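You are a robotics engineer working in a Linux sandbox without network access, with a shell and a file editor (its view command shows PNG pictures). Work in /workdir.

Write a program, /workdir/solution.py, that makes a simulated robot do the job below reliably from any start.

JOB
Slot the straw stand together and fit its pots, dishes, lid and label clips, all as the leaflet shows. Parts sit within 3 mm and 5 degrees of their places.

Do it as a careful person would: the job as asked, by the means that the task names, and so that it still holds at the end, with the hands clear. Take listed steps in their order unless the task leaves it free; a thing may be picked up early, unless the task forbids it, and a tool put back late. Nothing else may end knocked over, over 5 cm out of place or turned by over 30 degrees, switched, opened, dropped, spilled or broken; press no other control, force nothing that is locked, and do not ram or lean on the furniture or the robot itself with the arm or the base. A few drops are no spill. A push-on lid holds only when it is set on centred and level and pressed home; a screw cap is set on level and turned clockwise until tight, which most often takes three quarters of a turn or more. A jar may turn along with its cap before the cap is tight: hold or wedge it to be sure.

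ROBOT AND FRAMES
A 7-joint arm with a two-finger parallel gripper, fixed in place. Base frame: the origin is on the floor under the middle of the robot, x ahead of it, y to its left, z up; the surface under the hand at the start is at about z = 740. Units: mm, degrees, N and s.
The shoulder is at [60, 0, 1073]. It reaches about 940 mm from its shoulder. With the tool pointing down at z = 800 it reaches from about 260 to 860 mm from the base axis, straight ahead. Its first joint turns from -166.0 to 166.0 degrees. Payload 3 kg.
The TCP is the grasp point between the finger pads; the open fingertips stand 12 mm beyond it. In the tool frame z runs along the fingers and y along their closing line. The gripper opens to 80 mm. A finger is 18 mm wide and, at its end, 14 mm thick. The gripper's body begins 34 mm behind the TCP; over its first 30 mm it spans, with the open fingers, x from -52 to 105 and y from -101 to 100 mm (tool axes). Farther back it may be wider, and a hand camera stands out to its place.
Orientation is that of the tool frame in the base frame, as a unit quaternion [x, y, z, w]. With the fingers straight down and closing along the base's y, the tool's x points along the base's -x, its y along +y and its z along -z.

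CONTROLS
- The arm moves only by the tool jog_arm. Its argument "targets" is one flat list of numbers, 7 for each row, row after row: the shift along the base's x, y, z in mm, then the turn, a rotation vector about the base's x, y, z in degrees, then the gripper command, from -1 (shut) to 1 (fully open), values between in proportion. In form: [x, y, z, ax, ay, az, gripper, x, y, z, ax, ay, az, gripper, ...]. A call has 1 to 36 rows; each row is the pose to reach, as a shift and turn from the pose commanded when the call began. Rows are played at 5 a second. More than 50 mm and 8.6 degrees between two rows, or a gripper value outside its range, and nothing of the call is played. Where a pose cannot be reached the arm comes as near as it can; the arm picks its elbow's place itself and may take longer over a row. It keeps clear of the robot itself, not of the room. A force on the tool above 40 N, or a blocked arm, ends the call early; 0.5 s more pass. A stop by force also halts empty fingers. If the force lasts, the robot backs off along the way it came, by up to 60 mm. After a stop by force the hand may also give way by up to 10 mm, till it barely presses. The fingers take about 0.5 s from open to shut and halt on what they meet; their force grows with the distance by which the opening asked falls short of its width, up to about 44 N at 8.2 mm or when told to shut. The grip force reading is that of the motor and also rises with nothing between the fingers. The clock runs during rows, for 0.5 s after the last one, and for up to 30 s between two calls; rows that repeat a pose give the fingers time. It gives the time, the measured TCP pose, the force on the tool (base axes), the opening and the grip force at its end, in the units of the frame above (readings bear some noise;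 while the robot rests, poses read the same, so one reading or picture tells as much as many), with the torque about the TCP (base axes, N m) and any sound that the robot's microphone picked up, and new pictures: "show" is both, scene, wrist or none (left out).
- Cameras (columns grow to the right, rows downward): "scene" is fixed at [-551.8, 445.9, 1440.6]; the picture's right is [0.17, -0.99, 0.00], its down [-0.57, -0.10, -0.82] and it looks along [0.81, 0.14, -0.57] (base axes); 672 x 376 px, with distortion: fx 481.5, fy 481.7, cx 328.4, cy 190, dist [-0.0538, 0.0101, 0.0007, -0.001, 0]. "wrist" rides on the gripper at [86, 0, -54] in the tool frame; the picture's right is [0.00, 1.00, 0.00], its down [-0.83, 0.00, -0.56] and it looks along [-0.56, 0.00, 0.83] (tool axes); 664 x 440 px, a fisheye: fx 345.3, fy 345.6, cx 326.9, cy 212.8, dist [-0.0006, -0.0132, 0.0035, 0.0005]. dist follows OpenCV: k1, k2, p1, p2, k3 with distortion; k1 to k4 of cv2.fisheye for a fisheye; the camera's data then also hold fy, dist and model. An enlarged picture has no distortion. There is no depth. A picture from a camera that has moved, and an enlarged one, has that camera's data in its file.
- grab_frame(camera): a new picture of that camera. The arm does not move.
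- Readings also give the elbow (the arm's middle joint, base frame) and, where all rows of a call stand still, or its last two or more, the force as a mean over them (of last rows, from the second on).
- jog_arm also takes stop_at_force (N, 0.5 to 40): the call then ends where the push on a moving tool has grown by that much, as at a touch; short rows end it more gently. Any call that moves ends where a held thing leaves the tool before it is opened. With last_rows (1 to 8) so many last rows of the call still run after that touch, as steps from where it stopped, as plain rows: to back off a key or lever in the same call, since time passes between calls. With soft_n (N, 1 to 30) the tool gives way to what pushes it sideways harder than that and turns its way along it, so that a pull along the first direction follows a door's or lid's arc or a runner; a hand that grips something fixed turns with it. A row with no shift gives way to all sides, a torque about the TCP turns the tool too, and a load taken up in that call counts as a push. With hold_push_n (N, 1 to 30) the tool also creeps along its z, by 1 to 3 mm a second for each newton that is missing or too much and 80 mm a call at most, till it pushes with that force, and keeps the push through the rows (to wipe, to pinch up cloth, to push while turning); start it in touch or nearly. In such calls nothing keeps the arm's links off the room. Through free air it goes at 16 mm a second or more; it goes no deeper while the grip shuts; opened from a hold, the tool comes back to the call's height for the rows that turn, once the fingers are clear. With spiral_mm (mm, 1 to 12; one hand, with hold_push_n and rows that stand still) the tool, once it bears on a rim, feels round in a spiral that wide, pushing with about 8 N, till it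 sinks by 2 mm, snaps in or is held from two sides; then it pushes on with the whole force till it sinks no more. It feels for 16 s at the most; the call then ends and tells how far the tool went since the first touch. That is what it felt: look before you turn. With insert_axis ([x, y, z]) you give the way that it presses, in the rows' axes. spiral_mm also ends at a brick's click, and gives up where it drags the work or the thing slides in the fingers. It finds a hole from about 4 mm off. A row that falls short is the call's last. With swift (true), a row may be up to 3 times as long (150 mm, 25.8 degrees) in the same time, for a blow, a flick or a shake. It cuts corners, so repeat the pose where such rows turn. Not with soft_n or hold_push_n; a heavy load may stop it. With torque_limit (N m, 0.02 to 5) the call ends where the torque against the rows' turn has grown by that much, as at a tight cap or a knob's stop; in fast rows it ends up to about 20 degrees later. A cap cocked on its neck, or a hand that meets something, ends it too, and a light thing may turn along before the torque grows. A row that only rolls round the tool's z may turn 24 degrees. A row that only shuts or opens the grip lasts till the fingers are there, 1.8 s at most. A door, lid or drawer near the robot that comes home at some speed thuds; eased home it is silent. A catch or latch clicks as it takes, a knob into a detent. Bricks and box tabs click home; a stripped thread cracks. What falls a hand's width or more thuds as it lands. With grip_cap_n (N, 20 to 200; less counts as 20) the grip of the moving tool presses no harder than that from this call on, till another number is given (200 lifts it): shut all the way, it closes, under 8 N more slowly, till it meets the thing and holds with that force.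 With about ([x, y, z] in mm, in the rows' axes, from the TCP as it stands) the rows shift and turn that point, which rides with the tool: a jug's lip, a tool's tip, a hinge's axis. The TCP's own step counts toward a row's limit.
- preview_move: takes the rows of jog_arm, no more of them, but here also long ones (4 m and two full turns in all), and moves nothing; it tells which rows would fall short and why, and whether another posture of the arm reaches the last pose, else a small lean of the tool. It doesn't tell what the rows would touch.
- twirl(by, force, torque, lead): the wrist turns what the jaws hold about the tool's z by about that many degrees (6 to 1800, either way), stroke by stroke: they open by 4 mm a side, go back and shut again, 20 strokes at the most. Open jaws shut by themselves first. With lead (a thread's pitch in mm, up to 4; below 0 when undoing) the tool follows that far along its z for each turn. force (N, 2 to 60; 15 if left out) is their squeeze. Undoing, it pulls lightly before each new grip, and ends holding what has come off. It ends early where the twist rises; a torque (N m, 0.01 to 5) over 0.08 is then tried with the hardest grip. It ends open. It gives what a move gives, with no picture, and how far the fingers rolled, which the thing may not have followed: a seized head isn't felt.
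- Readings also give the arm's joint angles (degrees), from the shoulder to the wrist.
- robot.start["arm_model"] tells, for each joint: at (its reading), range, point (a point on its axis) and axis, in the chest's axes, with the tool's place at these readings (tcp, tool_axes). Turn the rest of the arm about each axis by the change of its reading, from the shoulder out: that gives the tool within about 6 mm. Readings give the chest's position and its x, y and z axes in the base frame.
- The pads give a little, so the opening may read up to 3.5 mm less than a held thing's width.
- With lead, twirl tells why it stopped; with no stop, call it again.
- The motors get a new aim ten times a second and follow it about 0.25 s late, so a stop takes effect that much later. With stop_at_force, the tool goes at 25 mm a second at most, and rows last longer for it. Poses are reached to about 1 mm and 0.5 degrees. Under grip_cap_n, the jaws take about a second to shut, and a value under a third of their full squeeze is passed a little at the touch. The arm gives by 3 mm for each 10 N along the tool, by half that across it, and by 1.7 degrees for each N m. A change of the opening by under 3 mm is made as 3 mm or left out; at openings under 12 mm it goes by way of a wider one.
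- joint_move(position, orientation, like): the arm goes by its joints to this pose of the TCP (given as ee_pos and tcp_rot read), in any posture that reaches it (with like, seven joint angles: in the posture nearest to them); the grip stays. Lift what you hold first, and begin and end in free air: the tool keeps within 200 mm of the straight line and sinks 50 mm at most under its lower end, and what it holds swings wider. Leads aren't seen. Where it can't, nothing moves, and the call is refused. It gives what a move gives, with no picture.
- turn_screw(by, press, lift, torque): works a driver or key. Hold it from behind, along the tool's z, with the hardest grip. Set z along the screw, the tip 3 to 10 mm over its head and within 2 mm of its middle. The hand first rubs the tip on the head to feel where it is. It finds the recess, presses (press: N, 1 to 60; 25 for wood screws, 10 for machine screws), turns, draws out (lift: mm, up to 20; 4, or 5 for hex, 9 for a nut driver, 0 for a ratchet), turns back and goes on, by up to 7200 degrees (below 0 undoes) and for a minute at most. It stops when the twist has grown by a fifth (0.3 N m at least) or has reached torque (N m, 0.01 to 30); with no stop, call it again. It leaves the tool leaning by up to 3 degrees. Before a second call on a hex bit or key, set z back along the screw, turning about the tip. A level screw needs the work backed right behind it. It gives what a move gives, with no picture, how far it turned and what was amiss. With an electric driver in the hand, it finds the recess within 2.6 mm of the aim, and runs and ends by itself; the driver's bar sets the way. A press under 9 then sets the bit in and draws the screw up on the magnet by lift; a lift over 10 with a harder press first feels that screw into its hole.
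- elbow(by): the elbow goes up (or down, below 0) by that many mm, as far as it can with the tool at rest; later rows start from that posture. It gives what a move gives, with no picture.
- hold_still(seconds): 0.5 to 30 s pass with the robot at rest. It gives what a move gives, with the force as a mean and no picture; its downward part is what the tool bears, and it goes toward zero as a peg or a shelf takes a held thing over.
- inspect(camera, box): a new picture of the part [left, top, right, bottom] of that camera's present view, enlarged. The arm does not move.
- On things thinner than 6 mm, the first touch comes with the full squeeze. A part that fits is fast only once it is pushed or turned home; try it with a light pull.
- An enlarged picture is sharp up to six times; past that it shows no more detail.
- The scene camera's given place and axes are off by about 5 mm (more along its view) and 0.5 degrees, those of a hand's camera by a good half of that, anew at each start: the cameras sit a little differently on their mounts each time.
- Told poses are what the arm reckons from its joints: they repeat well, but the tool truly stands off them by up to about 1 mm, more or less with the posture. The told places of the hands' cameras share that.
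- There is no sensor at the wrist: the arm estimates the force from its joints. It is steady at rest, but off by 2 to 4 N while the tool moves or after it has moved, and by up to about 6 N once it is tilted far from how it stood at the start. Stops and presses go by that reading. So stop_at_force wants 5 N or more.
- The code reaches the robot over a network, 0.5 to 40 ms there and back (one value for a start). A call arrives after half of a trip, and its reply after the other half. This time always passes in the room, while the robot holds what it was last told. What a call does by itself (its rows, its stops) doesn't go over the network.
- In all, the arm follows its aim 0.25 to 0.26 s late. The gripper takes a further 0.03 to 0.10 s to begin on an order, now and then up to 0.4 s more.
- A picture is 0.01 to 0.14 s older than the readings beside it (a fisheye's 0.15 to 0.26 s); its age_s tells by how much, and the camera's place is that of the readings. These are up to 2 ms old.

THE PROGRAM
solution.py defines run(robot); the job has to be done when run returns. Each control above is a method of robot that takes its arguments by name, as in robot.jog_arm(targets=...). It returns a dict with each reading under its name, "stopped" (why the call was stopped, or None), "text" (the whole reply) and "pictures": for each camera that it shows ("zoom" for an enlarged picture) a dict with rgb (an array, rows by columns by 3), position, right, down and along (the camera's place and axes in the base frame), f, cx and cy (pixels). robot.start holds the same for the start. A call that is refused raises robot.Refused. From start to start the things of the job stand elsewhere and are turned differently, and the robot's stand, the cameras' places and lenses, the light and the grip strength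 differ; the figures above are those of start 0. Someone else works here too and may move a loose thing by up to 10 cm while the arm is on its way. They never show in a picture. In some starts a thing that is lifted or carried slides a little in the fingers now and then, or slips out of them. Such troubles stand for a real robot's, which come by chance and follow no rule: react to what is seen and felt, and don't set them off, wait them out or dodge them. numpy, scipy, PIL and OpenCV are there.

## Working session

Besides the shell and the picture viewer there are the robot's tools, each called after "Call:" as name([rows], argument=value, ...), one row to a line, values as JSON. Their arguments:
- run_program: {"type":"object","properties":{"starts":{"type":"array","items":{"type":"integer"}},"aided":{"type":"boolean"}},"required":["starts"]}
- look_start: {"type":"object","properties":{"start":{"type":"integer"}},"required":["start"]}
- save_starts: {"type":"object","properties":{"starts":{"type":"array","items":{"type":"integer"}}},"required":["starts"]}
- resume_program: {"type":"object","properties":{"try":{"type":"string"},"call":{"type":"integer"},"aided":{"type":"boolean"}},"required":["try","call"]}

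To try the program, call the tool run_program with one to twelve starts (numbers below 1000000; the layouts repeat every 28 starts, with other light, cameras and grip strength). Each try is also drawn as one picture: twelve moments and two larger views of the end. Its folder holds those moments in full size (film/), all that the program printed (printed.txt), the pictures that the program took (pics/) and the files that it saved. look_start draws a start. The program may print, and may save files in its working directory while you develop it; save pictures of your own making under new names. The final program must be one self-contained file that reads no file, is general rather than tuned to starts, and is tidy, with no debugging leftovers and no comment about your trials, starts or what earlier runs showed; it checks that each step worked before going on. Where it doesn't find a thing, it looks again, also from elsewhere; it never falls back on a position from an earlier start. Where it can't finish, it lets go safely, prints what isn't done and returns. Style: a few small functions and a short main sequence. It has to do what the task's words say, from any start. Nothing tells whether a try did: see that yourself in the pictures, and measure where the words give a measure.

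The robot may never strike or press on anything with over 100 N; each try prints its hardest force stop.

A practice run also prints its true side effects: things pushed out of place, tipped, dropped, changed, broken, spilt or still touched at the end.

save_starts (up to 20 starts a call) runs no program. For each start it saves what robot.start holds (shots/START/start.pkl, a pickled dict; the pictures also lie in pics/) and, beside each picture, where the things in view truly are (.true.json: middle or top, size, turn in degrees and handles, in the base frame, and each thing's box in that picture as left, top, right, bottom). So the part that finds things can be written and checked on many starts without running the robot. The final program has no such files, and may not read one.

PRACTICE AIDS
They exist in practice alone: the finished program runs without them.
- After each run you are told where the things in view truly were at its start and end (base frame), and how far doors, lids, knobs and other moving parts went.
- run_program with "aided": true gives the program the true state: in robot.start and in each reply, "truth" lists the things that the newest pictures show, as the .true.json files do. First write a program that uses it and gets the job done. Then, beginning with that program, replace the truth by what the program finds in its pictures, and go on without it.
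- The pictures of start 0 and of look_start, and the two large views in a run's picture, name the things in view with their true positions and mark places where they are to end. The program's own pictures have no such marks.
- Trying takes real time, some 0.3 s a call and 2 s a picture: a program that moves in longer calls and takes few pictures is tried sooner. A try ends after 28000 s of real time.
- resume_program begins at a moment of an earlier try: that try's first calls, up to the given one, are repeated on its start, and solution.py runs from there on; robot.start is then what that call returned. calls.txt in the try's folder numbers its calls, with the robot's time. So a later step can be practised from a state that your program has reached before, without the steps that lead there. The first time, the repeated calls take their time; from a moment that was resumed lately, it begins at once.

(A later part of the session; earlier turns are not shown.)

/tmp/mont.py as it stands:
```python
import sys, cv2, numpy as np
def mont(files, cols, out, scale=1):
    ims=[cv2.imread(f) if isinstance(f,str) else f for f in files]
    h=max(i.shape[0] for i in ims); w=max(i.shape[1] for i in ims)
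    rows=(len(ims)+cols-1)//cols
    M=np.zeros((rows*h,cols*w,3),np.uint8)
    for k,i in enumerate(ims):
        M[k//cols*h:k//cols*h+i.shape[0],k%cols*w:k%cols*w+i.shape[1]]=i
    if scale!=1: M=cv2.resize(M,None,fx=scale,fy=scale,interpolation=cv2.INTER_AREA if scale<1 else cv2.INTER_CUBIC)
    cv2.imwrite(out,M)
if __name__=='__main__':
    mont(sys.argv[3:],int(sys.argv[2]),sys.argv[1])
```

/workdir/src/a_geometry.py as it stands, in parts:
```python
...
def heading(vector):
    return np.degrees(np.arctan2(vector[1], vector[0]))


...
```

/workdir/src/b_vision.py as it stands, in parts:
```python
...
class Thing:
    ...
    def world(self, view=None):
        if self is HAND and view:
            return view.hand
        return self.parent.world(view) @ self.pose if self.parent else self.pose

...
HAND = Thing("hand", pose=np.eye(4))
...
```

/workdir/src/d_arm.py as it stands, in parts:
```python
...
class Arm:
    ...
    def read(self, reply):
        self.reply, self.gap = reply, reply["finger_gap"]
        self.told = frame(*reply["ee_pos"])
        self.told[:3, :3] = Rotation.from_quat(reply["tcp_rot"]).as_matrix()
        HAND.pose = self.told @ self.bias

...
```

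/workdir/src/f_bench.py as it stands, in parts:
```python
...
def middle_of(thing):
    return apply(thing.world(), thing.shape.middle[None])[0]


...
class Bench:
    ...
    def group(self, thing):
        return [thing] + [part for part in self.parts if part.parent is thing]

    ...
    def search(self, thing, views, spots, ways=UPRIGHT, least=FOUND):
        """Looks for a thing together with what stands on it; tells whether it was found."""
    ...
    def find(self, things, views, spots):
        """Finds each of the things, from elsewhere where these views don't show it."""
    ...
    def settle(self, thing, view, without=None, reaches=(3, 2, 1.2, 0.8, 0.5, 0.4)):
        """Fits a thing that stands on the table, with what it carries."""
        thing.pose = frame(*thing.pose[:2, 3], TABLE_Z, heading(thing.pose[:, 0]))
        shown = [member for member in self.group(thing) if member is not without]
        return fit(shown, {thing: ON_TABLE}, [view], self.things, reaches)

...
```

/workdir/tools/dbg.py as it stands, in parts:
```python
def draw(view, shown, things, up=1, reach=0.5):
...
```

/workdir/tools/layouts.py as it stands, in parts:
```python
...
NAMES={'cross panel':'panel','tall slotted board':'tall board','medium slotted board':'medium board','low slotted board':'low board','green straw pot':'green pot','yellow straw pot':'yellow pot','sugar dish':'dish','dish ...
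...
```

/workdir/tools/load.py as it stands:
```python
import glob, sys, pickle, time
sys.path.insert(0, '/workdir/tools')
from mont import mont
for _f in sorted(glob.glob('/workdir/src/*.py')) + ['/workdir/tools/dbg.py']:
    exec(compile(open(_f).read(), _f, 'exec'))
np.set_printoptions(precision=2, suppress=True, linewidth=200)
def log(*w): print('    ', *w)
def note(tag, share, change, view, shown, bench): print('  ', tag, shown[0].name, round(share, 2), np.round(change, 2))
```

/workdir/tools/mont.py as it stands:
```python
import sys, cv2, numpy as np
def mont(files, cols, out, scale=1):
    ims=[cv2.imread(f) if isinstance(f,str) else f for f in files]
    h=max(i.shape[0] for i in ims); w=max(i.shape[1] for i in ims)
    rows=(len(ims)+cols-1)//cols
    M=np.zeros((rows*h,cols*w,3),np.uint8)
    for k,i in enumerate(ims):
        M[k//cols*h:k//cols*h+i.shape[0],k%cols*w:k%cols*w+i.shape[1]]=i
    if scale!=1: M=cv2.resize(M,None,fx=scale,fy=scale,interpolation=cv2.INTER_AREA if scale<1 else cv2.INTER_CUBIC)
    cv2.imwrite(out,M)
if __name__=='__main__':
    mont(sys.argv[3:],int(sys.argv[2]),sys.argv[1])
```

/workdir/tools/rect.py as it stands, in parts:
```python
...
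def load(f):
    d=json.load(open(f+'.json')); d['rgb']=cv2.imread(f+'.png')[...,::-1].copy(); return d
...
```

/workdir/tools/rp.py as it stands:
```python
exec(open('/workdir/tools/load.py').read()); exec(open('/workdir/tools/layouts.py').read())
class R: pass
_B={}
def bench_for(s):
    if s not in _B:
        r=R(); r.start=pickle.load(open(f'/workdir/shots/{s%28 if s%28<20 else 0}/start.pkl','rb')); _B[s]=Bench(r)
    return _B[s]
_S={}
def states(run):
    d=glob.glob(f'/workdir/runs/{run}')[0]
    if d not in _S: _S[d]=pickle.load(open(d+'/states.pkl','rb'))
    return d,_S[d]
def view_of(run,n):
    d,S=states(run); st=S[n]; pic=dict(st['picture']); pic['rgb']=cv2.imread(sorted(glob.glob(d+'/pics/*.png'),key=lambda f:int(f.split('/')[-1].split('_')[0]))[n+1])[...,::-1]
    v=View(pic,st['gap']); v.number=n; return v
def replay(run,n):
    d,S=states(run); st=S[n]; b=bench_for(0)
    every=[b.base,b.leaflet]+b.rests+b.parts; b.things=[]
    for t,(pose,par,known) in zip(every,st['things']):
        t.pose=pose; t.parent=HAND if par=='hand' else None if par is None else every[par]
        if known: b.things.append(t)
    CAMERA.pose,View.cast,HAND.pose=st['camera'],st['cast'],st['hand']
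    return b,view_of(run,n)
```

```bash
cd /workdir && grep -v "refresh [a-z ]* \(0\.[7-9]\|1\.0\)" runs/013_start3/printed.txt | cut -c1-170 | grep -v "^ *$" | head -90; for s in 3 1 7 9 10 15; do grep "^real\|search leaflet" runs/013_start$s/printed.txt | cut -c1-150; done
```

```text
     search board rest [0.58 0.35 0.34 0.34] [747.  16. 740.] -76
     search panel rest [0.36 0.26 0.26 0.23] [624.  62. 740.] 8
     search base [0.65 0.64 0.33 0.31] [675.  40. 740.] 8
   10 calibrated base 0.90 [ 5.12  1.46 -8.75  0.25 -0.17 -0.26] t=66
     search panel rest [0.55 0.38 0.29 0.27] [622.  62. 740.] 8
     search board rest [0.7  0.42 0.37 0.32] [748.  16. 740.] -76
     search green pot [0.87 0.87 0.27 0.26] [644.  83. 740.] -73
     search yellow pot [0.67 0.66 0.26 0.24] [481.  42. 740.] -165
     search lid [0.73 0.72 0.48 0.48] [499.  29. 740.] -218
     search green clip [0.76 0.74 0.17 0.17] [587.  76. 740.] 4
     search yellow clip [0.77 0.77] [736.  52. 740.] 56
     search leaflet [0.5  0.44 0.41 0.32] [979.  63. 740.] 10
     search dish [0.91 0.91 0.91 0.9 ] [569.  18. 740.] -220
     search dish [0.91 0.9  0.28 0.28] [615.   3. 740.] -145
     arrange 0 23.6
     == panel True 0.0 8 0.0 [18.  0. 73.] 0 [651.  67. 821. 166.  -0.   0.] [671.  41. 821. -79.  -0.  -0.]
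   14 measured panel 1.00 [-0.26 -0.45  0.07 -0.02  0.02  0.05] t=103
       gripped F [1.4, -2.3, 1.7] gap 8.0 j [31, 47, 40, 101, -39, 47, -143] 
   TRUTH cross panel [388. 522. 798. -38.   0.] -> [575. 435. 948.  52.   5.] pic 14
   TRUTH cross panel [346. 554. 798. -38.   0.] -> [388. 522. 798. -38.   0.] pic 14
   15 in hand panel 1.00 [-0.19 -0.04  0.03  0.16  0.1   0.08] t=120
   15 stand base 0.80 [ 1.64 -1.96  0.03  0.01] t=120
   TRUTH cross panel [575. 435. 948.  52.   5.] -> [577. 433. 820.  52.   5.] pic 15
   TRUTH cross panel [305. 586. 798. -38.   0.] -> [346. 554. 798. -38.   0.] pic 15
   16 in hand panel 1.00 [ 0.1   0.19 -0.1  -0.01  0.   -0.13] t=123
   16 stand base 0.83 [ 1.94 -0.49  0.4   0.01] t=123
   17 in hand panel 0.98 [-0.08  0.07 -0.    0.    0.01 -0.08] t=125
   17 stand base 0.82 [-0.19 -0.03  0.12 -0.07] t=125
       lowered [-1.91  1.81  3.   -0.04 -0.47  0.13] F [0.9, -1.4, 2.3] gap 8.0 j [38, 40, 4, 99, -5, 41, 83] stopped in row 17:
   TRUTH cross panel [577. 433. 820.  52.   5.] -> [580. 432. 822.  52.   9.] pic 17
   18 in hand panel 0.87 [-1.05 -0.04 -1.16  0.02 -0.02 -0.03] t=133
   18 stand base 0.81 [-0.23  0.11  0.16 -0.01] t=133
   19 in hand panel 0.94 [ 0.06  0.44 -0.15 -0.31 -0.01  0.  ] t=135
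   19 stand base 0.83 [ 0.49 -0.23  0.01  0.03] t=135
       lowered [-2.07  1.94  4.23  0.08  0.05  0.18] F [0.9, 0.4, 1.7] gap 8.0 j [38, 40, 4, 98, -4, 42, 82] stopped in row 15:
   20 in hand panel 0.88 [-0.61 -0.54 -0.15  0.45 -0.39 -0.07] t=142
   20 stand base 0.82 [-0.69 -0.09 -0.27  0.15] t=142
       lowered [-2.08  2.46  4.09 -0.09 -0.03 -0.23] F [-0.1, -0.2, 3.5] gap 8.0 j [37, 40, 5, 99, -4, 41, 82] stopped in row 17:
   21 in hand panel 0.87 [-0.37  0.03 -0.13 -0.02 -0.27  0.02] t=149
   21 stand base 0.82 [-0.06 -0.18  0.1  -0.01] t=149
       lowered [-2.4   3.26  4.11 -0.3  -0.16 -0.11] F [0.1, -1.2, 2.9] gap 8.0 j [37, 40, 5, 99, -4, 42, 82] stopped in row 16:
panel: it does not go in
       set down [ -4.98 -13.48  18.04   0.01  -0.26  -0.25] F [1.1, -0.2, 0.5] gap 8.0 j [68, 80, 9, 25, -9, 76, 110] 
   TRUTH cross panel [346. 554. 798. -38.   0.] -> [356. 744. 790.  52.   0.] pic 21
   TRUTH cross panel [388. 522. 798. -38.   0.] -> [346. 554. 798. -38.   0.] pic 21
   TRUTH cross panel [346. 554. 798. -38.   0.] -> [388. 522. 798. -38.   0.] pic 21
     == panel True 5.1 8 -10.0 [-26.   0.  61.] 0 [795.  67. 801.  75.  -0. -10.] [681.  37. 809. 105.   0. -10.]
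   TRUTH cross panel [388. 522. 798. -38.   0.] -> [346. 554. 798. -38.   0.] pic 22
   TRUTH cross panel [346. 554. 798. -38.   0.] -> [388. 522. 798. -38.   0.] pic 22
   23 measured panel 0.93 [ 0.14 -0.92  0.04 -0.    0.   -0.16] t=178
       gripped F [1.7, -0.6, 0.0] gap 8.0 j [50, 71, 30, 52, -22, 60, -71] 
   TRUTH cross panel [580. 432. 822.  52.   9.] -> [584. 427. 949.  52.   5.] pic 23
   TRUTH cross panel [388. 522. 798. -38.   0.] -> [346. 554. 798. -38.   0.] pic 23
   TRUTH cross panel [346. 554. 798. -38.   0.] -> [388. 522. 798. -38.   0.] pic 23
   24 in hand panel 0.91 [10.36  0.45  1.41  0.23  7.38 -0.32] t=189
   24 stand base 0.91 [-3.41  2.21 -0.85 -0.08] t=189
   TRUTH cross panel [388. 522. 798. -38.   0.] -> [346. 554. 798. -38.   0.] pic 24
   TRUTH cross panel [346. 554. 798. -38.   0.] -> [388. 522. 798. -38.   0.] pic 24
   25 in hand panel 0.91 [ 0.48  0.19 -0.09 -0.2   0.3   0.08] t=193
   25 stand base 0.79 [-1.12  0.88  0.32  0.09] t=193
   TRUTH cross panel [388. 522. 798. -38.   0.] -> [346. 554. 798. -38.   0.] pic 25
   TRUTH cross panel [346. 554. 798. -38.   0.] -> [388. 522. 798. -38.   0.] pic 25
   26 in hand panel 0.95 [ 0.06 -0.01  0.    0.    0.04 -0.06] t=195
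   26 stand base 0.75 [-0.08  0.19 -0.02  0.  ] t=195
       lowered [-3.24  2.48  4.35 -0.34 -0.12  0.05] F [0.0, -0.8, -0.4] gap 8.0 j [8, 51, 33, 90, -12, 51, -103] stopped in row 18:
   TRUTH cross panel [388. 522. 798. -38.   0.] -> [346. 554. 798. -38.   0.] pic 26
   TRUTH cross panel [346. 554. 798. -38.   0.] -> [388. 522. 798. -38.   0.] pic 26
   27 in hand panel 0.93 [ 0.01 -0.09 -0.64  0.11 -0.09 -0.03] t=202
   27 stand base 0.72 [ 0.02 -0.1  -0.   -0.03] t=202
       lowered [-2.89  2.58  3.3   0.22 -0.22  0.13] F [0.9, -1.1, 0.8] gap 8.0 j [7, 51, 33, 91, -12, 50, -103] stopped in row 18:
   TRUTH cross panel [388. 522. 798. -38.   0.] -> [346. 554. 798. -38.   0.] pic 27
   TRUTH cross panel [346. 554. 798. -38.   0.] -> [388. 522. 798. -38.   0.] pic 27
   28 in hand panel 0.96 [ 0.59  0.05 -0.13 -0.02  0.42 -0.01] t=210
   28 stand base 0.75 [ 0.35 -0.06  0.01  0.1 ] t=210
       lowered [-3.03  2.77  3.27 -0.08 -0.38 -0.31] F [0.3, 0.9, 1.1] gap 8.0 j [7, 51, 34, 90, -12, 51, -103] stopped in row 19:
   TRUTH cross panel [388. 522. 798. -38.   0.] -> [346. 554. 798. -38.   0.] pic 28
   TRUTH cross panel [346. 554. 798. -38.   0.] -> [388. 522. 798. -38.   0.] pic 28
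   29 in hand panel 0.95 [ 0.68  0.06 -0.06 -0.04  0.53 -0.03] t=218
   29 stand base 0.74 [-0.16  0.05  0.1  -0.1 ] t=218
       lowered [-2.17  2.2   3.54  0.17  0.13  0.  ] F [0.0, 0.8, 0.8] gap 8.0 j [7, 52, 34, 90, -11, 51, -103] stopped in row 19:
panel: it does not go in
       set down [-0.33  0.48  2.74 -0.12  0.08 -0.08] F [2.2, -0.3, 1.2] gap 8.0 j [50, 77, 33, 41, -15, 63, -77] stopped in row 8: 
   TRUTH cross panel [356. 744. 790.  52.   0.] -> [361. 759. 790.  52.   0.] pic 29
   TRUTH cross panel [388. 522. 798. -38.   0.] -> [346. 554. 798. -38.   0.] pic 29
   TRUTH cross panel [346. 554. 798. -38.   0.] -> [388. 522. 798. -38.   0.] pic 29
     == panel True 8.0 8 -15.0 [-26.   0.  61.] 0 [811.  67. 801.  75.  -0. -15.] [679.  38. 809. 104.   0. -15.]
   TRUTH cross panel [388. 522. 798. -38.   0.] -> [346. 554. 798. -38.   0.] pic 30
   TRUTH cross panel [346. 554. 798. -38.   0.] -> [388. 522. 798. -38.   0.] pic 30
   31 measured panel 0.90 [ 1.36 -2.19  0.02  0.   -0.    0.05] t=241
       gripped F [2.2, -0.1, 0.8] gap 8.0 j [51, 76, 30, 42, -17, 63, -76] 
     search leaflet [0.5  0.44 0.41 0.32] [979.  63. 740.] 10
real 985 s {'jog_arm': 715, 'hold_still': 104, 'grab_frame': 18, 'inspect': 63}
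     search leaflet [0.4  0.33 0.32 0.3 ] [997.  61. 740.] 15
real 1361 s {'jog_arm': 952, 'hold_still': 134, 'grab_frame': 38, 'inspect': 86}
     search leaflet [0.45 0.33 0.28 0.26] [942.  54. 740.] 20
real 1652 s {'jog_arm': 1221, 'hold_still': 173, 'grab_frame': 35, 'inspect': 107}
     search leaflet [0.41 0.3  0.22] [984.  12. 740.] 27
real 1646 s {'jog_arm': 1226, 'hold_still': 158, 'grab_frame': 34, 'inspect': 106}
     search leaflet [0.45 0.41 0.35 0.25] [948.  56. 740.] 15
real 1653 s {'jog_arm': 1248, 'hold_still': 153, 'grab_frame': 37, 'inspect': 106}
     search leaflet [0.36 0.28 0.2  0.19] [998.  64. 740.] 3
real 2138 s {'jog_arm': 1629, 'hold_still': 216, 'grab_frame': 42, 'inspect': 137}
```

```bash
cd /workdir && R=runs/013_start3; python3 tools/mont.py pics/m1.png 3 $R/d017_in.jpg $R/d018_in.jpg $R/d019_in.jpg $R/d017_stand.jpg $R/d024_in.jpg $R/d026_stand.jpg; python3 - <<'E'
import pickle
S=pickle.load(open('/workdir/runs/013_start3/states.pkl','rb'))
for n in range(14,36):
    print(n,S[n]['call'],[(t['name'][:5],t['centre'],t['yaw'],t['tilt']) for t in S[n]['truth'] if t['name']=='stand base' or t['name']=='cross panel' and t['centre'][2]!=798])
E
```

```text
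14 43 [('stand', [577.0, 435.0, 749.0], 52.0, 0)]
15 51 [('stand', [577.0, 435.0, 749.0], 52.0, 0), ('cross', [575.0, 435.0, 948.0], 52.0, 5)]
16 54 [('stand', [577.0, 435.0, 749.0], 52.0, 0), ('cross', [577.0, 433.0, 820.0], 52.0, 5)]
17 57 [('stand', [577.0, 435.0, 749.0], 52.0, 0), ('cross', [579.0, 433.0, 820.0], 52.0, 5)]
18 62 [('stand', [577.0, 435.0, 749.0], 52.0, 0), ('cross', [580.0, 432.0, 822.0], 52.0, 9)]
19 65 [('stand', [577.0, 435.0, 749.0], 52.0, 0), ('cross', [578.0, 432.0, 820.0], 52.0, 9)]
20 70 [('stand', [577.0, 434.0, 749.0], 52.0, 0), ('cross', [579.0, 432.0, 822.0], 52.0, 9)]
21 75 [('stand', [576.0, 434.0, 749.0], 52.0, 0), ('cross', [578.0, 432.0, 820.0], 52.0, 9)]
22 86 [('stand', [576.0, 434.0, 749.0], 52.0, 0), ('cross', [356.0, 744.0, 790.0], 52.0, 0)]
23 89 [('stand', [576.0, 434.0, 749.0], 52.0, 0), ('cross', [356.0, 744.0, 790.0], 52.0, 0)]
24 95 [('stand', [576.0, 434.0, 749.0], 52.0, 0), ('cross', [584.0, 427.0, 949.0], 52.0, 5)]
25 98 [('stand', [576.0, 434.0, 749.0], 52.0, 0), ('cross', [579.0, 433.0, 823.0], 52.0, 2)]
26 101 [('stand', [576.0, 434.0, 749.0], 52.0, 0), ('cross', [577.0, 433.0, 824.0], 52.0, 3)]
27 106 [('stand', [576.0, 434.0, 749.0], 52.0, 0), ('cross', [578.0, 433.0, 823.0], 52.0, 1)]
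28 111 [('stand', [576.0, 434.0, 749.0], 52.0, 0), ('cross', [578.0, 433.0, 822.0], 52.0, 1)]
29 116 [('stand', [576.0, 434.0, 749.0], 52.0, 0), ('cross', [578.0, 433.0, 822.0], 52.0, 0)]
30 126 [('stand', [576.0, 434.0, 749.0], 52.0, 0), ('cross', [361.0, 759.0, 790.0], 52.0, 0)]
31 129 [('stand', [576.0, 434.0, 749.0], 52.0, 0), ('cross', [361.0, 759.0, 790.0], 52.0, 0)]
32 136 [('stand', [576.0, 434.0, 749.0], 52.0, 0), ('cross', [578.0, 432.0, 949.0], 52.0, 5)]
33 139 [('stand', [576.0, 434.0, 749.0], 52.0, 0), ('cross', [576.0, 435.0, 822.0], 52.0, 1)]
34 142 [('stand', [576.0, 434.0, 749.0], 52.0, 0), ('cross', [578.0, 434.0, 822.0], 52.0, 0)]
35 147 [('stand', [576.0, 434.0, 749.0], 52.0, 0), ('cross', [577.0, 434.0, 823.0], 52.0, 1)]
```

View /workdir/pics/m1.png

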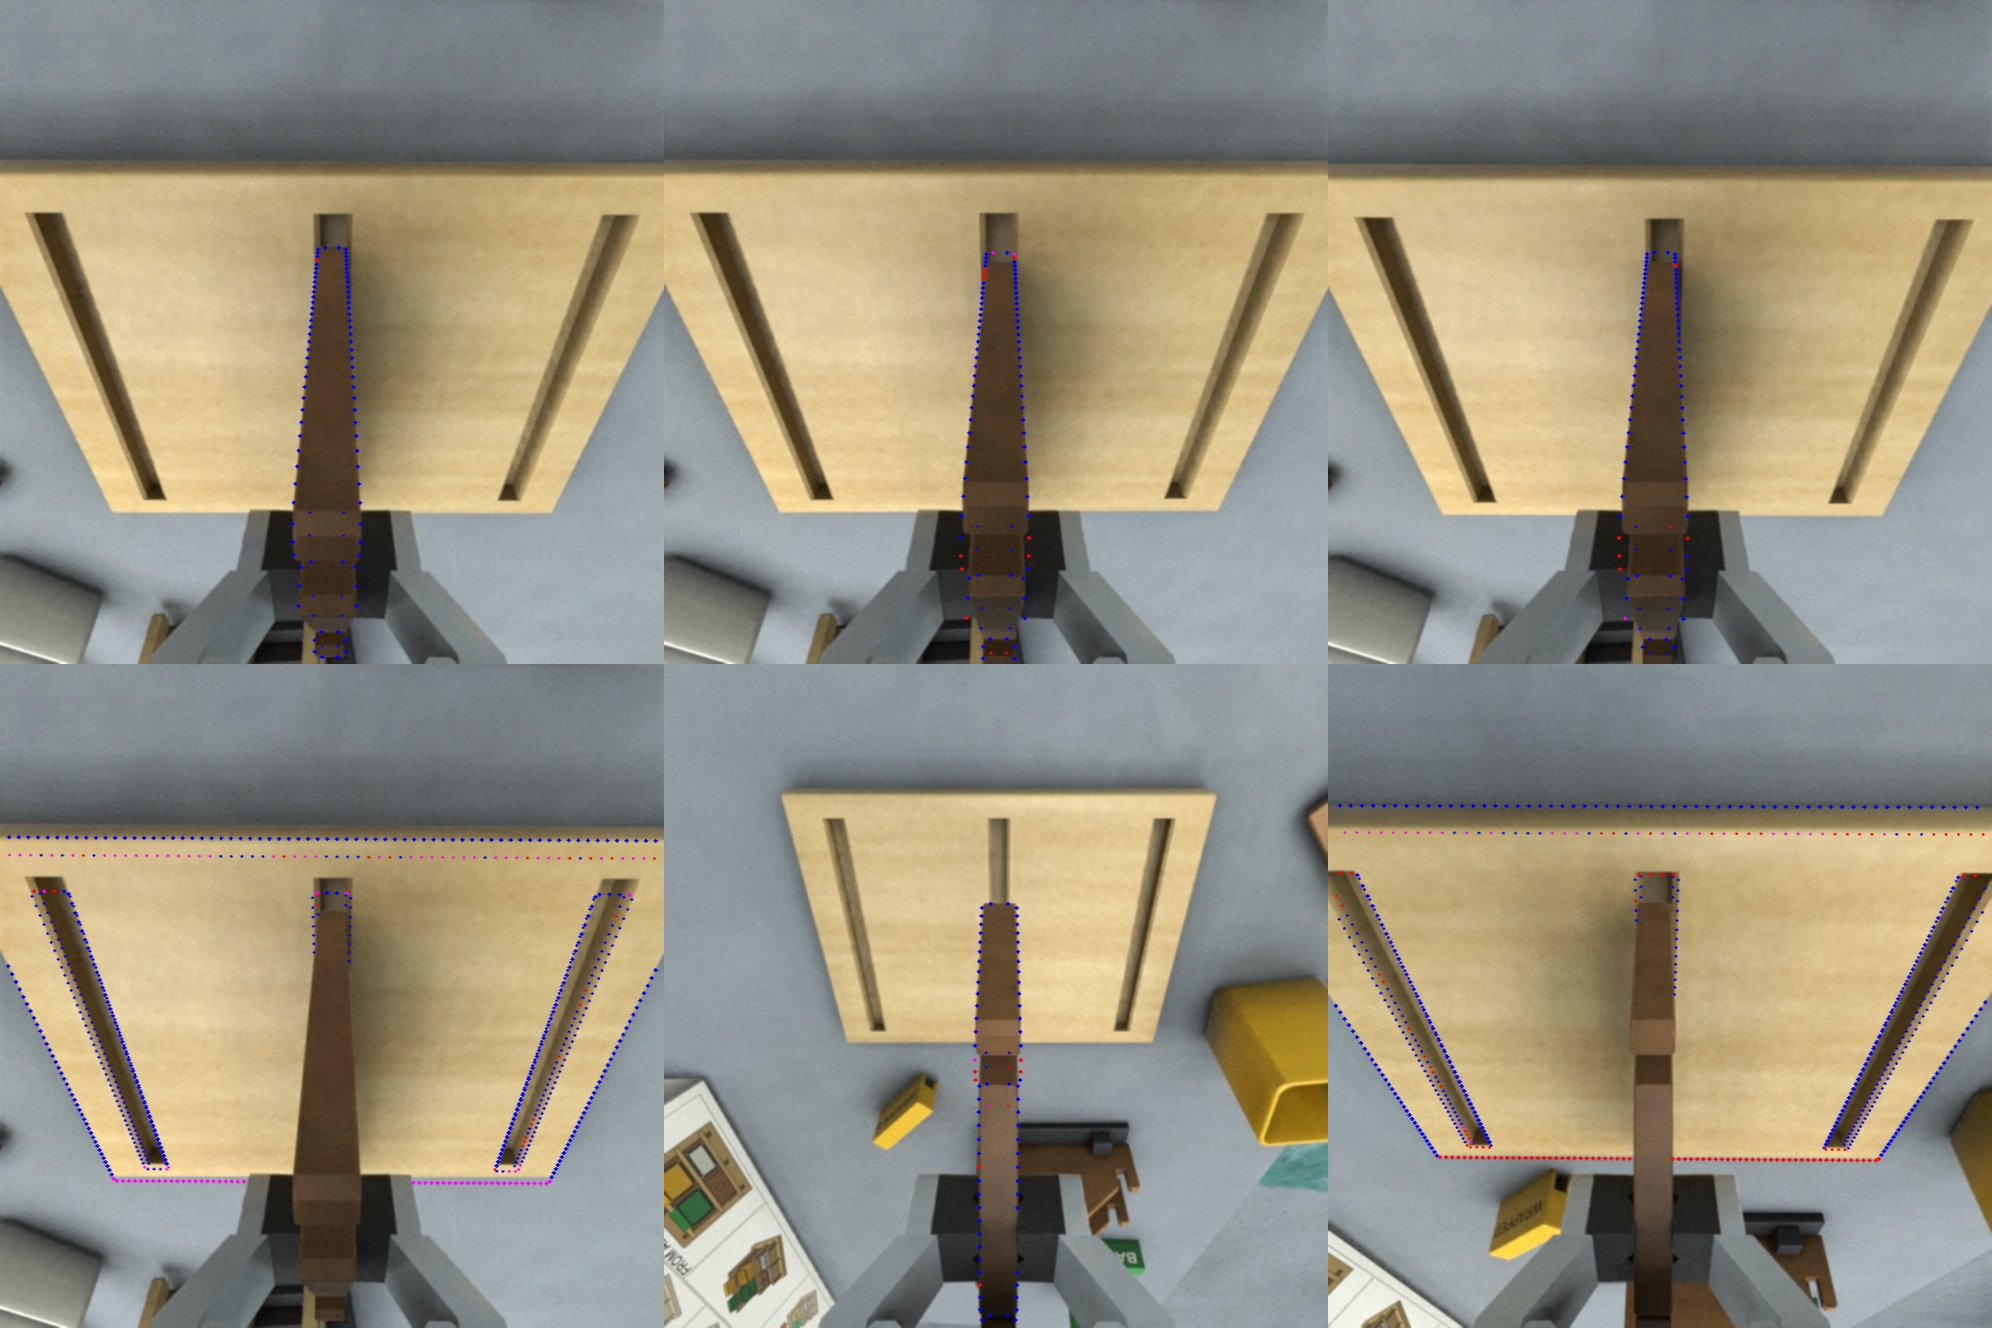

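```bash
cd /workdir && cat > tools/lg.sh <<'E'
#!/bin/bash
# compact log: only unusual lines
python3 - "$@" <<'P'
import sys,re,glob
for d in sys.argv[1:]:
  for f in sorted(glob.glob(f'/workdir/runs/{d}/printed.txt')):
    print('-----',f.split('/')[-2]); head=''
    for l in open(f):
        l=l.rstrip()
        if not l.strip(): continue
        nums=[float(x) for x in re.findall(r'-?\d+\.?\d*(?:e-?\d+)?',l[l.find('['):l.find(']')])] if '[' in l else []
        m=re.search(r' (\d\.\d+) \[',l); share=float(m.group(1)) if m else 1
        big=max(map(abs,nums),default=0)
        if l.strip().startswith('=='):
            head=l
            if 'False' not in l: continue
            head=''
        elif 'TRUTH' in l or 'gripped' in l or 'arrange' in l: continue
        elif ' refresh ' in l and share>0.6 and big<6: continue
        elif ' search ' in l and 'leaflet' not in l and nums[0]>0.45 and head=='': continue
        elif ' search leaflet' in l and nums[0]>0.3: continue
        elif re.search(r'\d (measured|in hand|stand|checked) ',l) and share>0.68 and big<(1.6 if 'stand' not in l else 4.6): continue
        elif 'calibrated' in l and share>.8: continue
        elif ('lowered' in l or 'pressed' in l or 'set down' in l) and (abs(nums[2])<1.5 or 'medium' in head and abs(nums[2]-26)<1.5): continue
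        if head.strip(): print(re.sub(' +',' ',head)[:130]); head=' '
        print(re.sub(' +',' ',l)[:170])
P
E
chmod +x tools/lg.sh; tools/lg.sh 013_start1 013_start7 013_start9 013_start10 013_start15
```

```text
----- 013_start1
 == panel True 0.0 8 0.0 [18. 0. 73.] 0 [784. 63. 821. 184. -0. 0.] [667. 49. 821. 179. -0. -0.]
 lowered [-2.23 -1.56 3.44 0.21 0.27 0.27] F [-2.6, -0.4, 3.5] gap 8.0 j [38, 40, 12, 100, -12, 42, -172] stopped in row 18:
 lowered [-1.92 -1.79 4.13 -0.14 0.2 -0.64] F [-2.0, 1.3, 1.6] gap 8.0 j [38, 39, 13, 101, -13, 41, -171] stopped in row 18:
 lowered [-2.21 -1.78 3.37 0.09 0.22 -0.12] F [-0.6, -1.4, 2.6] gap 8.0 j [37, 39, 13, 101, -14, 41, -171] stopped in row 18:
 lowered [-1.71 -1.46 3.11 0.34 0.19 -0.55] F [0.4, 0.2, 1.4] gap 8.0 j [36, 39, 14, 101, -14, 41, -171] stopped in row 18:
panel: it does not go in
 set down [-22.9 -23.82 20.23 0.22 -0.09 0.01] F [-0.2, 0.0, 1.0] gap 8.0 j [44, 79, 14, 26, -15, 75, -179]
 == panel True 0.7 8 10.0 [18. 0. 73.] 0 [807. 48. 813. 182. -0. 10.] [664. 49. 821. 180. -0. 10.]
 27 measured panel 0.78 [-4.92 -6.33 2.67 -0.06 0.12 0.15] t=204
 28 in hand panel 1.00 [-5.21 0.39 -8.16 0.23 -8.47 -0.37] t=213
 == low board True 2.8 8 0.0 [40. 0. 36.] 0 [673. 15. 784. 130. -0. 0.] [602. 37. 794. 102. 0. -0.]
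 50 checked low board 0.92 [0.02 1.84 0.21 3.5 0.12 0.09] t=365
 == dish True 4.5 39.6 -20.0 [ 0. 0. 48.] 0 [490. 52. 788. 31. 0. -20.] [612. 45. 806. 4. 0. -20.]
 64 in hand dish 0.90 [-1.6 -0.26 0.68 0.09 -0.61 -0.01] t=484
 65 checked dish 1.00 [-1.4 -0.36 -1.78 -0.55 0.6 0.04] t=496
 == dish True 4.7 39.6 -20.0 [ 0. 0. 48.] 0 [814. 36. 788. -40. 0. -20.] [624. 37. 806. 12. 0. -20.]
dish: stopped in row 7: the force on the tool changed by as much as was asked; the commanded pose now lies on the row's line, as far along as the tool got
 refresh dish 0.22 [-0.84 0.09 1.05]
 search dish [0.29 0.28 0.27 0.26] [830. 27. 740.] 113
 refreshed dish [0. 0. 0.]
 == dish True 4.6 39.6 -20.0 [ 0. 0. 48.] 0 [815. 36. 788. -40. 0. -20.] [624. 37. 806. 12. 0. -20.]
 69 measured dish 0.16 [-1.13 -0.05 -0.02 -0.01 0. 6.71] t=515
dish: it is not where it was
 search dish [0.53 0.53 0.51 0.51] [776. 39. 786.] -124
dish: the hand can't get at it
dish: the hand can't get at it
Stopped: the dish could not be fitted. Not fitted: dish, lid, green clip, yellow clip
real 1361 s {'jog_arm': 952, 'hold_still': 134, 'grab_frame': 38, 'inspect': 86}
----- 013_start7
 == panel True 0.0 8 0.0 [18. 0. 73.] 0 [641. 54. 821. 174. -0. 0.] [636. 40. 821. 189. 0. -0.]
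 lowered [-1.19 -1.63 4.92 -0.17 0.52 -0.19] F [-0.4, -1.0, -0.5] gap 8.0 j [33, 35, 8, 107, -7, 39, -185] stopped in row 18:
 lowered [-1.77 -1.62 3.63 -0.11 -0.01 -0.2 ] F [0.8, -1.8, 0.5] gap 8.0 j [32, 35, 8, 108, -8, 38, -184] stopped in row 18:
 23 in hand panel 0.89 [-2.42 -0.01 -1.38 0.03 -1.3 -0.01] t=159
 lowered [-1.96 -1.6 3.46 -0.1 -0. 0.02] F [-1.2, -1.4, 2.1] gap 8.0 j [32, 35, 9, 108, -9, 36, -184] stopped in row 17:
 lowered [-1.34 -1.87 3. 0.43 -0.21 0.4 ] F [-0.9, -2.2, 1.4] gap 8.0 j [30, 34, 10, 110, -10, 35, -185] stopped in row 18:
panel: it does not go in
 set down [-10.42 -7.72 14.48 -0.2 -0.16 -0.11] F [1.2, -2.1, 0.4] gap 8.0 j [35, 80, 10, 24, -10, 75, -192]
 == dish False 15.1 2.7 -35.0 [-35.65 -3.5 49.5 ] 0 [876. 31. 789. 26. -0. -35.] [805. 44. 790. -14. 0. -35.]
 69 measured dish 0.95 [ 0.12 -0.03 0.41 -0. -0.01 -2.04] t=500
 == yellow clip True 0.0 14.6 0.0 [ 0. 0. 28.] 0 [482. 47. 768. 123. -0. 0.] [695. 30. 894. -69. 0. -0.]
 89 checked yellow clip 0.93 [ 2.07 -0.75 -0. -1.47 -0.08 0.03] t=664
real 1652 s {'jog_arm': 1221, 'hold_still': 173, 'grab_frame': 35, 'inspect': 107}
----- 013_start9
 == panel True 3.3 8 -5.0 [12. 0. 73.] 0 [742. 10. 821. -5. -0. -5.] [795. -13. 821. 11. -0. -5.]
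 refresh dish 0.72 [-1.79 2.02 -7.88]
 == tall board True 0.3 8 -5.0 [-40. 0. 112.] 0 [789. -28. 860. -43. -0. -5.] [790. -10. 870. -83. 0. -5.]
 30 in hand tall board 0.81 [ 0.43 2.05 -0.77 -0.2 0.67 -0.31] t=237
 lowered [ 1.22 3.9 39.44 -0.22 -0.22 0.25] F [-2.9, 2.7, -0.9] gap 8.1 j [13, 65, -43, 53, 34, 72, 73] stopped in row 19:
 lowered [ 0.82 1.95 41.82 0.25 -0.13 0.27] F [-1.3, 2.2, -0.5] gap 8.1 j [11, 64, -41, 52, 33, 73, 73] stopped in row 19:
 == lid True 1.0 17.4 0.0 [ 0. 0. 28.] 0 [628. -17. 768. 38. 0. -0.] [705. -10. 826. 8. -0. -0.]
 68 in hand lid 0.85 [-0.72 0.07 0.2 0.94 -4.36 0.35] t=541
 pressed [ 1.28 -0.01 -3.01 -0.41 -0.65 -0.13] F [-2.7, 2.4, 0.2] gap 16.6 j [8, 51, -24, 82, 23, 56, -20] stopped in row 6:
 70 checked lid 0.72 [ 0.5 0.46 -1.96 0.02 0.03 0.03] t=556
 == green clip True 0.3 14.6 -5.0 [ 0. 0. 28.] 0 [555. -9. 768. 65. -0. -5.] [789. -10. 894. -83. -0. -5.]
 75 checked green clip 0.97 [-0.14 -0.93 -0.35 -2.05 0.11 0.12] t=595
 == yellow clip True 2.5 14.6 15.0 [ 0. 0. 28.] 0 [782. 16. 768. 99. -0. 15.] [803. -16. 894. 103. -0. 15.]
 lowered [ 0.01 -0.18 1.63 -0.29 -0.22 0.12] F [-3.9, 0.1, 0.9] gap 15.2 j [-6, 63, -14, 48, -2, 67, -99] stopped in row 10:
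 pressed [ 2.3 -0.58 1.52 -0.32 -0.85 0.28] F [-6.3, 0.6, 23.8] gap 15.2 j [-6, 63, -14, 48, -2, 66, -99]
real 1646 s {'jog_arm': 1226, 'hold_still': 158, 'grab_frame': 34, 'inspect': 106}
----- 013_start10
 == medium board True 7.0 8 0.0 [40. 0. 63.] 26 [755. 5. 811. 135. -0. 0.] [668. 35. 821. -82. 0. 0.]
 lowered [-0.35 1.27 28.18 -0.54 -0.55 -0.23] F [-3.6, 1.3, 4.2] gap 7.6 j [50, 38, -16, 99, 12, 44, 75]
 lowered [ 0.12 0.06 26.21 -0.06 0.08 -0.03] F [-1.9, -0.2, -0.6] gap 7.6 j [49, 38, -15, 100, 13, 44, 74]
 == low board True 2.8 8 0.0 [40. 0. 36.] 0 [721. 2. 784. 138. 0. 0.] [714. 36. 794. -83. -0. 0.]
 43 checked low board 0.86 [ 0.31 0.74 0.14 1.74 -0.14 0.02] t=359
 == green pot True 0.3 40.2 0.0 [ 0. 0. 99.] 0 [498. 51. 839. 11. -0. 0.] [654. 28. 857. 15. 0. 0.]
 48 checked green pot 0.99 [-0.15 -1.99 0.04 -1.53 0.62 0.7 ] t=404
 == yellow pot True 0.3 40.2 0.0 [ 0. 0. 99.] 0 [675. 64. 839. 106. -0. 0.] [638. 35. 857. 188. -0. -0.]
 53 checked yellow pot 0.93 [-0.61 -2.01 0.1 -1.21 0.36 -0.15] t=444
 == dish True 4.5 39.6 20.0 [ 0. 0. 48.] 0 [575. 18. 788. 165. -0. 20.] [707. 29. 806. 14. 0. 20.]
 58 checked dish 0.87 [ 0.92 -1.05 -1.82 -0.13 -0.41 -0.07] t=488
 == lid False 3.5 17.4 -10.0 [ 0. 0. 28.] 0 [794. 42. 768. -7. 0. -10.] [803. 61. 768. -31. -0. -10.]
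 == lid True 2.6 17.4 10.0 [ 0. 0. 28.] 0 [804. 61. 768. 179. 0. 10.] [706. 29. 826. 14. 0. 10.]
 pressed [ 2.34 1.6 -3.14 0.48 -0.44 0.09] F [-0.9, -0.2, 3.1] gap 16.9 j [22, 52, 10, 75, -11, 63, -8] stopped in row 6:
 70 checked lid 0.94 [ 0.82 -1.17 -2.55 -0.86 -0.62 -0.28] t=617
 NOT HOME lid
 == yellow clip True 0.0 14.6 0.0 [ 0. 0. 28.] 0 [749. 69. 768. -5. -0. 0.] [607. 35. 894. 98. 0. -0.]
real 1653 s {'jog_arm': 1248, 'hold_still': 153, 'grab_frame': 37, 'inspect': 106}
----- 013_start15
 search panel rest [0.45 0.32 0.26 0.23] [680. 69. 740.] -13
 == panel True 0.0 8 0.0 [18. 0. 73.] 0 [720. 72. 821. 146. 0. 0.] [593. 46. 821. -19. -0. 0.]
 lowered [-2.65 -0.95 2.93 -0.15 -0.52 -0.11] F [-0.8, 0.3, -2.1] gap 8.1 j [56, 30, -10, 117, 8, 33, 14] stopped in row 18:
 lowered [-2.21 -0.2 4.71 0.16 0.03 0.01] F [-2.2, 0.9, 0.2] gap 8.1 j [55, 30, -9, 117, 7, 34, 14] stopped in row 16:
 lowered [-2.38 -0.53 4.12 -0.13 -0.06 -0.06] F [-2.5, 0.6, -0.1] gap 8.1 j [54, 30, -8, 117, 7, 34, 15] stopped in row 17:
 lowered [-2.36 -1.02 4.49 0.06 -0.24 -0.11] F [-2.4, 0.5, 2.1] gap 8.1 j [54, 30, -8, 117, 7, 34, 15] stopped in row 17:
panel: it does not go in
 set down [ 0.32 0.1 3.96 -0.16 0.19 0.12] F [-1.5, 1.0, 0.4] gap 8.1 j [62, 70, -2, 45, 3, 67, 34] stopped in row 9:
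 == panel True 0.8 8 -5.0 [24. 0. 79.] 0 [786. 62. 819. -35. -0. -5.] [591. 46. 827. -19. 0. -5.]
 lowered [-1.91 -1.22 3.09 0.38 -0.39 0.23] F [-1.5, 1.3, 0.5] gap 8.1 j [53, 27, -7, 123, 2, 24, 18] stopped in row 17:
 lowered [-2.1 -0.95 3.16 0.25 -0.09 0.15] F [-0.1, -0.7, 0.1] gap 8.1 j [52, 27, -6, 123, 2, 24, 19] stopped in row 16:
 lowered [-2.37 -1.23 3.21 0.36 0.11 -0.14] F [-2.9, 0.6, -0.2] gap 8.1 j [52, 27, -6, 123, 1, 24, 20] stopped in row 17:
 lowered [-2.38 -1.06 3.15 0.25 0.03 -0.09] F [-3.1, -0.3, 2.1] gap 8.1 j [51, 27, -5, 123, 0, 24, 20] stopped in row 17:
panel: it does not go in
 set down [ 0.38 0.33 2.71 -0.27 0.28 -0.16] F [-1.6, 0.6, -0.2] gap 8.1 j [62, 61, 0, 61, -4, 53, 38] stopped in row 9:
 == green pot True 1.4 40.2 -10.0 [ 0. 0. 102.] 0 [816. 43. 842. 16. 0. -10.] [573. 42. 860. -15. 0. -10.]
 64 checked green pot 0.95 [ 2.69 -0.93 -0.6 -0.9 -1.44 -0.17] t=481
 NOT HOME green pot
 == yellow pot True 2.5 40.2 -15.0 [ 0. 0. 102.] 0 [839. 75. 842. -9. 0. -15.] [600. 50. 860. 157. -0. -15.]
 69 checked yellow pot 0.90 [ 2.1 -0.5 -1.05 -0.51 -0.92 -0.55] t=527
 == dish False 2.3 36 5.0 [ 0. 0. 36.] 0 [589. 27. 776. -79. 0. 5.] [793. 41. 776. 139. 0. 5.]
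 == dish True 8.4 39.6 -25.0 [ 0. 0. 48.] 0 [853. 31. 788. 36. 0. -25.] [650. 48. 806. 159. 0. -25.]
 80 in hand dish 0.83 [ 2.38 0.05 -3.16 -0.22 5.55 -0.41] t=642
 lowered [ 0.47 -0.07 66.11 -0.1 0.45 -0.36] F [-3.1, -0.7, 1.1] gap 42.1 j [32, 53, 20, 68, -4, 90, -157] stopped in row 6:
 lowered [ 0.24 0.82 65.97 -0.05 0.21 0.16] F [-3.9, 0.1, 1.3] gap 42.1 j [32, 53, 20, 68, -5, 90, -157] stopped in row 7:
 lowered [ 0.61 0.29 65.78 0.07 0.03 0.18] F [-3.0, -0.3, 2.8] gap 42.1 j [32, 53, 20, 68, -5, 90, -157] stopped in row 6:
 lowered [ 0.44 -0.42 66.3 0.06 -0.06 -0.24] F [-2.1, -0.1, 2.6] gap 42.1 j [32, 53, 20, 69, -5, 89, -156] stopped in row 7:
dish: it does not go in
 set down [ 0.87 -0.01 6.55 0.66 0.24 -0.22] F [-1.8, -2.3, 0.7] gap 42.1 j [13, 44, 15, 96, -10, 72, -174] stopped in row 8:
 == dish False 2.0 36 0.0 [ 0. 0. 36.] 0 [556. 26. 776. 93. -0. 0.] [560. 26. 776. 64. 0. 0.]
 == lid True 1.0 17.4 0.0 [ 0. 0. 28.] 0 [594. 14. 768. 181. -0. 0.] [625. 41. 826. 166. 0. -0.]
 pressed [ 1.93 1.89 -2.99 0.35 -0.29 -0.05] F [-2.2, 0.2, 1.2] gap 16.5 j [20, 36, 22, 109, -21, 38, -152] stopped in row 6:
 96 checked lid 0.90 [ 1.32 -1.07 -2.42 -1.12 -0.5 -0.15] t=776
 NOT HOME lid
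 == yellow clip True 0.0 14.6 0.0 [ 0. 0. 28.] 0 [710. 81. 768. -52. 0. 0.] [573. 51. 894. 66. 0. 0.]
real 2138 s {'jog_arm': 1629, 'hold_still': 216, 'grab_frame': 42, 'inspect': 137}
```

```bash
cd /workdir && cat > tools/tr.py <<'E'
import pickle,sys,glob
d=glob.glob('/workdir/runs/'+sys.argv[1])[0]; S=pickle.load(open(d+'/states.pkl','rb'))
for n in range(int(sys.argv[3]),int(sys.argv[4])+1):
    if n in S: print(n,'call',S[n]['call'],S[n]['hand'][:3,3].round(),[(t['centre'],t['yaw'],t['tilt']) for t in S[n]['truth'] if sys.argv[2] in t['name']])
E
python3 tools/tr.py 013_start1 'sugar' 65 72; sed -n '/ 65 checked/,/ 69 measured/p' runs/013_start1/printed.txt | cut -c1-150; cat > /tmp/c.py <<'E'
exec(open('tools/rp.py').read())
mont([draw(view_of('013_start1',n),[],[]) for n in (66,67,68,69)],4,'pics/m1.png',0.75)
E
python3 /tmp/c.py
```

```text
65 call 279 [493. 436. 918.] [([722.0, 474.0, 763.0], -95.0, 0), ([491.0, 434.0, 781.0], 139.0, 0)]
66 call 282 [655. 480. 917.] [([722.0, 474.0, 763.0], -95.0, 0), ([491.0, 434.0, 781.0], 139.0, 0)]
67 call 285 [723. 473. 823.] [([722.0, 474.0, 763.0], -95.0, 0), ([491.0, 434.0, 781.0], 139.0, 0)]
68 call 289 [654. 479. 918.] [([654.0, 480.0, 886.0], -95.0, 1), ([491.0, 434.0, 781.0], 139.0, 0)]
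69 call 292 [723. 475. 824.] [([656.0, 488.0, 767.0], -88.0, 54), ([491.0, 434.0, 781.0], 139.0, 0)]
70 call 296 [674. 439. 991.] [([656.0, 488.0, 767.0], -88.0, 54), ([491.0, 434.0, 781.0], 139.0, 0)]
71 call 300 [678. 441. 991.] [([656.0, 488.0, 767.0], -88.0, 54), ([491.0, 434.0, 781.0], 139.0, 0)]
72 call 304 [678. 441. 990.] [([656.0, 488.0, 767.0], -88.0, 54), ([491.0, 434.0, 781.0], 139.0, 0)]
   65 checked dish 1.00 [-1.4  -0.36 -1.78 -0.55  0.6   0.04] t=496
   TRUTH cross panel [480. 485. 798. -41.   0.] -> [544. 430. 798. -41.   0.] pic 65
   TRUTH cross panel [544. 430. 798. -41.   0.] -> [480. 485. 798. -41.   0.] pic 65
     refresh board rest 0.8 [-1.6  -0.15  0.45]
     refresh dish 0.85 [-0.39 -1.48  0.63]
     == dish True 4.7 39.6 -20.0 [ 0.  0. 48.] 0 [814.  36. 788. -40.   0. -20.] [624.  37. 806.  12.   0. -20.]
   TRUTH cross panel [480. 485. 798. -41.   0.] -> [544. 430. 798. -41.   0.] pic 66
   TRUTH cross panel [544. 430. 798. -41.   0.] -> [480. 485. 798. -41.   0.] pic 66
   67 measured dish 0.82 [ 0.6   0.18 -0.33  0.   -0.   -0.45] t=506
dish: stopped in row 7: the force on the tool changed by as much as was asked; the commanded pose now lies on the row's line, as far along as the tool
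   TRUTH cross panel [480. 485. 798. -41.   0.] -> [544. 430. 798. -41.   0.] pic 67
   TRUTH cross panel [544. 430. 798. -41.   0.] -> [480. 485. 798. -41.   0.] pic 67
     refresh board rest 0.83 [-0.21  0.17  0.37]
     refresh dish 0.22 [-0.84  0.09  1.05]
     search dish [0.29 0.28 0.27 0.26] [830.  27. 740.] 113
     refreshed dish [0. 0. 0.]
     == dish True 4.6 39.6 -20.0 [ 0.  0. 48.] 0 [815.  36. 788. -40.   0. -20.] [624.  37. 806.  12.   0. -20.]
   TRUTH cross panel [480. 485. 798. -41.   0.] -> [544. 430. 798. -41.   0.] pic 68
   TRUTH cross panel [544. 430. 798. -41.   0.] -> [480. 485. 798. -41.   0.] pic 68
   TRUTH sugar dish [654. 480. 886. -95.   1.] -> [656. 488. 767. -88.  54.] pic 68
   69 measured dish 0.16 [-1.13 -0.05 -0.02 -0.01  0.    6.71] t=515
```

```bash
cd /workdir && cat > tools/ev.py <<'E'
exec(open('/workdir/tools/rp.py').read())
import re
INV={v:k for k,v in NAMES.items()}
def ops(run):
    d,S=states(run); out=[]
    for l in open(d+'/printed.txt'):
        m=re.match(r' +(\d+) (measured|in hand|stand|checked) ([a-z ]+) (\d\.\d+) ',l)
        if m and int(m[1]) in S: out.append((int(m[1]),m[2],m[3],float(m[4])))
    return out
def truth_err(run,n,t):
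    c=middle_of(t); W=t.world()
    L=[x for x in states(run)[1][n]['truth'] or [] if x['name']==INV[t.name]]
    if not L: return np.full(5,np.nan)
    x=min(L,key=lambda x:norm(x['centre']-c))
    e=(c-x['centre'])@W[:3,:3]
    return np.r_[e,(heading(W[:,0])-x['yaw']-90*(t.name=='panel')+90)%180-90,np.degrees(np.arccos(min(W[2,2],1)))-x['tilt']]
def target(b,op,name):
    if op=='stand': return b.base
    if op=='in hand': return [p for p in b.parts if p.parent is HAND][0]
    return min((p for p in b.parts if p.name==name),key=lambda p:norm((middle_of(p)-HAND.pose[:3,3])[:2]) if op=='measured' else -b.parts.index(p)*(p.parent is b.base))
E
cat > /tmp/c.py <<'E'
exec(open('tools/ev.py').read())
for run in sys.argv[1:]:
    O=ops(run); checked={n:name for n,op,name,_ in O if op=='checked'}
    for n,op,name,sh in O:
        if op not in('stand',): continue
        b,v=replay(run,n); t=target(b,op,name)
        s=b.settle(b.base,v,target(b,'checked',checked[n]) if n in checked else None)
        e=truth_err(run,n,t)
        if abs(e[:4]).max()>1.6 or s<.7: print(run,n,op,name,'%.2f'%s,e.round(1),len(b.group(b.base)))
E
export OMP_NUM_THREADS=1; (python3 /tmp/c.py 013_start1 013_start7 013_start3 > /tmp/a.txt & python3 /tmp/c.py 013_start9 013_start10 013_start15 > /tmp/b.txt; wait; cat /tmp/a.txt /tmp/b.txt | cut -c5- | awk '{printf "%s | ", $0; if (NR%2==0) print ""}' | sed 's/stand base//g; s/  */ /g')
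```

```text
start7 30 0.82 [ 0.7 2.8 -0.2 0.4 0. ] 2 | start7 31 0.88 [ 0. 2.4 -0.1 0.4 0. ] 2 | 
start3 15 0.80 [-2.5 -4.1 -0.1 0. 0. ] 1 | start3 16 0.83 [-1.7 -6. 0.3 0. 0. ] 1 | 
start3 17 0.82 [-1.8 -5.8 0.4 -0. 0. ] 1 | start3 18 0.81 [-1.9 -5.6 0.6 -0.1 0. ] 1 | 
start3 19 0.83 [-1.8 -6.1 0.6 -0. 0. ] 1 | start3 20 0.82 [-1.5 -5. 0.3 0.1 0. ] 1 | 
start3 21 0.82 [-1.1 -5.8 0.4 0.1 0. ] 1 | start3 24 0.91 [-1.4 -1.8 -0.4 0. 0. ] 1 | 
start15 15 0.79 [ 0.5 -2. -0.3 0.4 0. ] 1 | start15 16 0.82 [ 0.4 -4.2 0.2 0.4 0. ] 1 | 
start15 17 0.81 [ 0.1 -3.6 0.1 0.4 0. ] 1 | start15 18 0.81 [ 0.3 -3.8 0.1 0.5 0. ] 1 | 
start15 19 0.81 [ 0.1 -4. 0.2 0.4 0. ] 1 | start15 20 0.83 [ 0.1 -4.2 0.3 -0.5 0. ] 1 | 
start15 21 0.82 [ 0.2 -4. 0.1 -0.4 0. ] 1 | start15 24 0.79 [-0.2 -2.4 -0.3 -0.4 0. ] 1 | 
start15 25 0.74 [-0.4 -2.8 0.1 -0.4 0. ] 1 | start15 26 0.78 [-0.1 -5.3 0.2 -0.3 0. ] 1 | 
start15 27 0.77 [-0.3 -5.2 0.1 -0.4 0. ] 1 | start15 28 0.75 [-0.2 -5.2 0.1 -0.3 0. ] 1 | 
start15 29 0.78 [-0.4 -5.4 0.2 -0.2 0. ] 1 | start15 32 0.78 [-0.2 -2.2 -0.4 -0.2 0. ] 1 | 
start15 33 0.74 [-0.3 -1.7 0. -0.2 0. ] 1 | start15 95 0.69 [ 0.4 0.4 -0.5 -0.4 0. ] 11 | 
```

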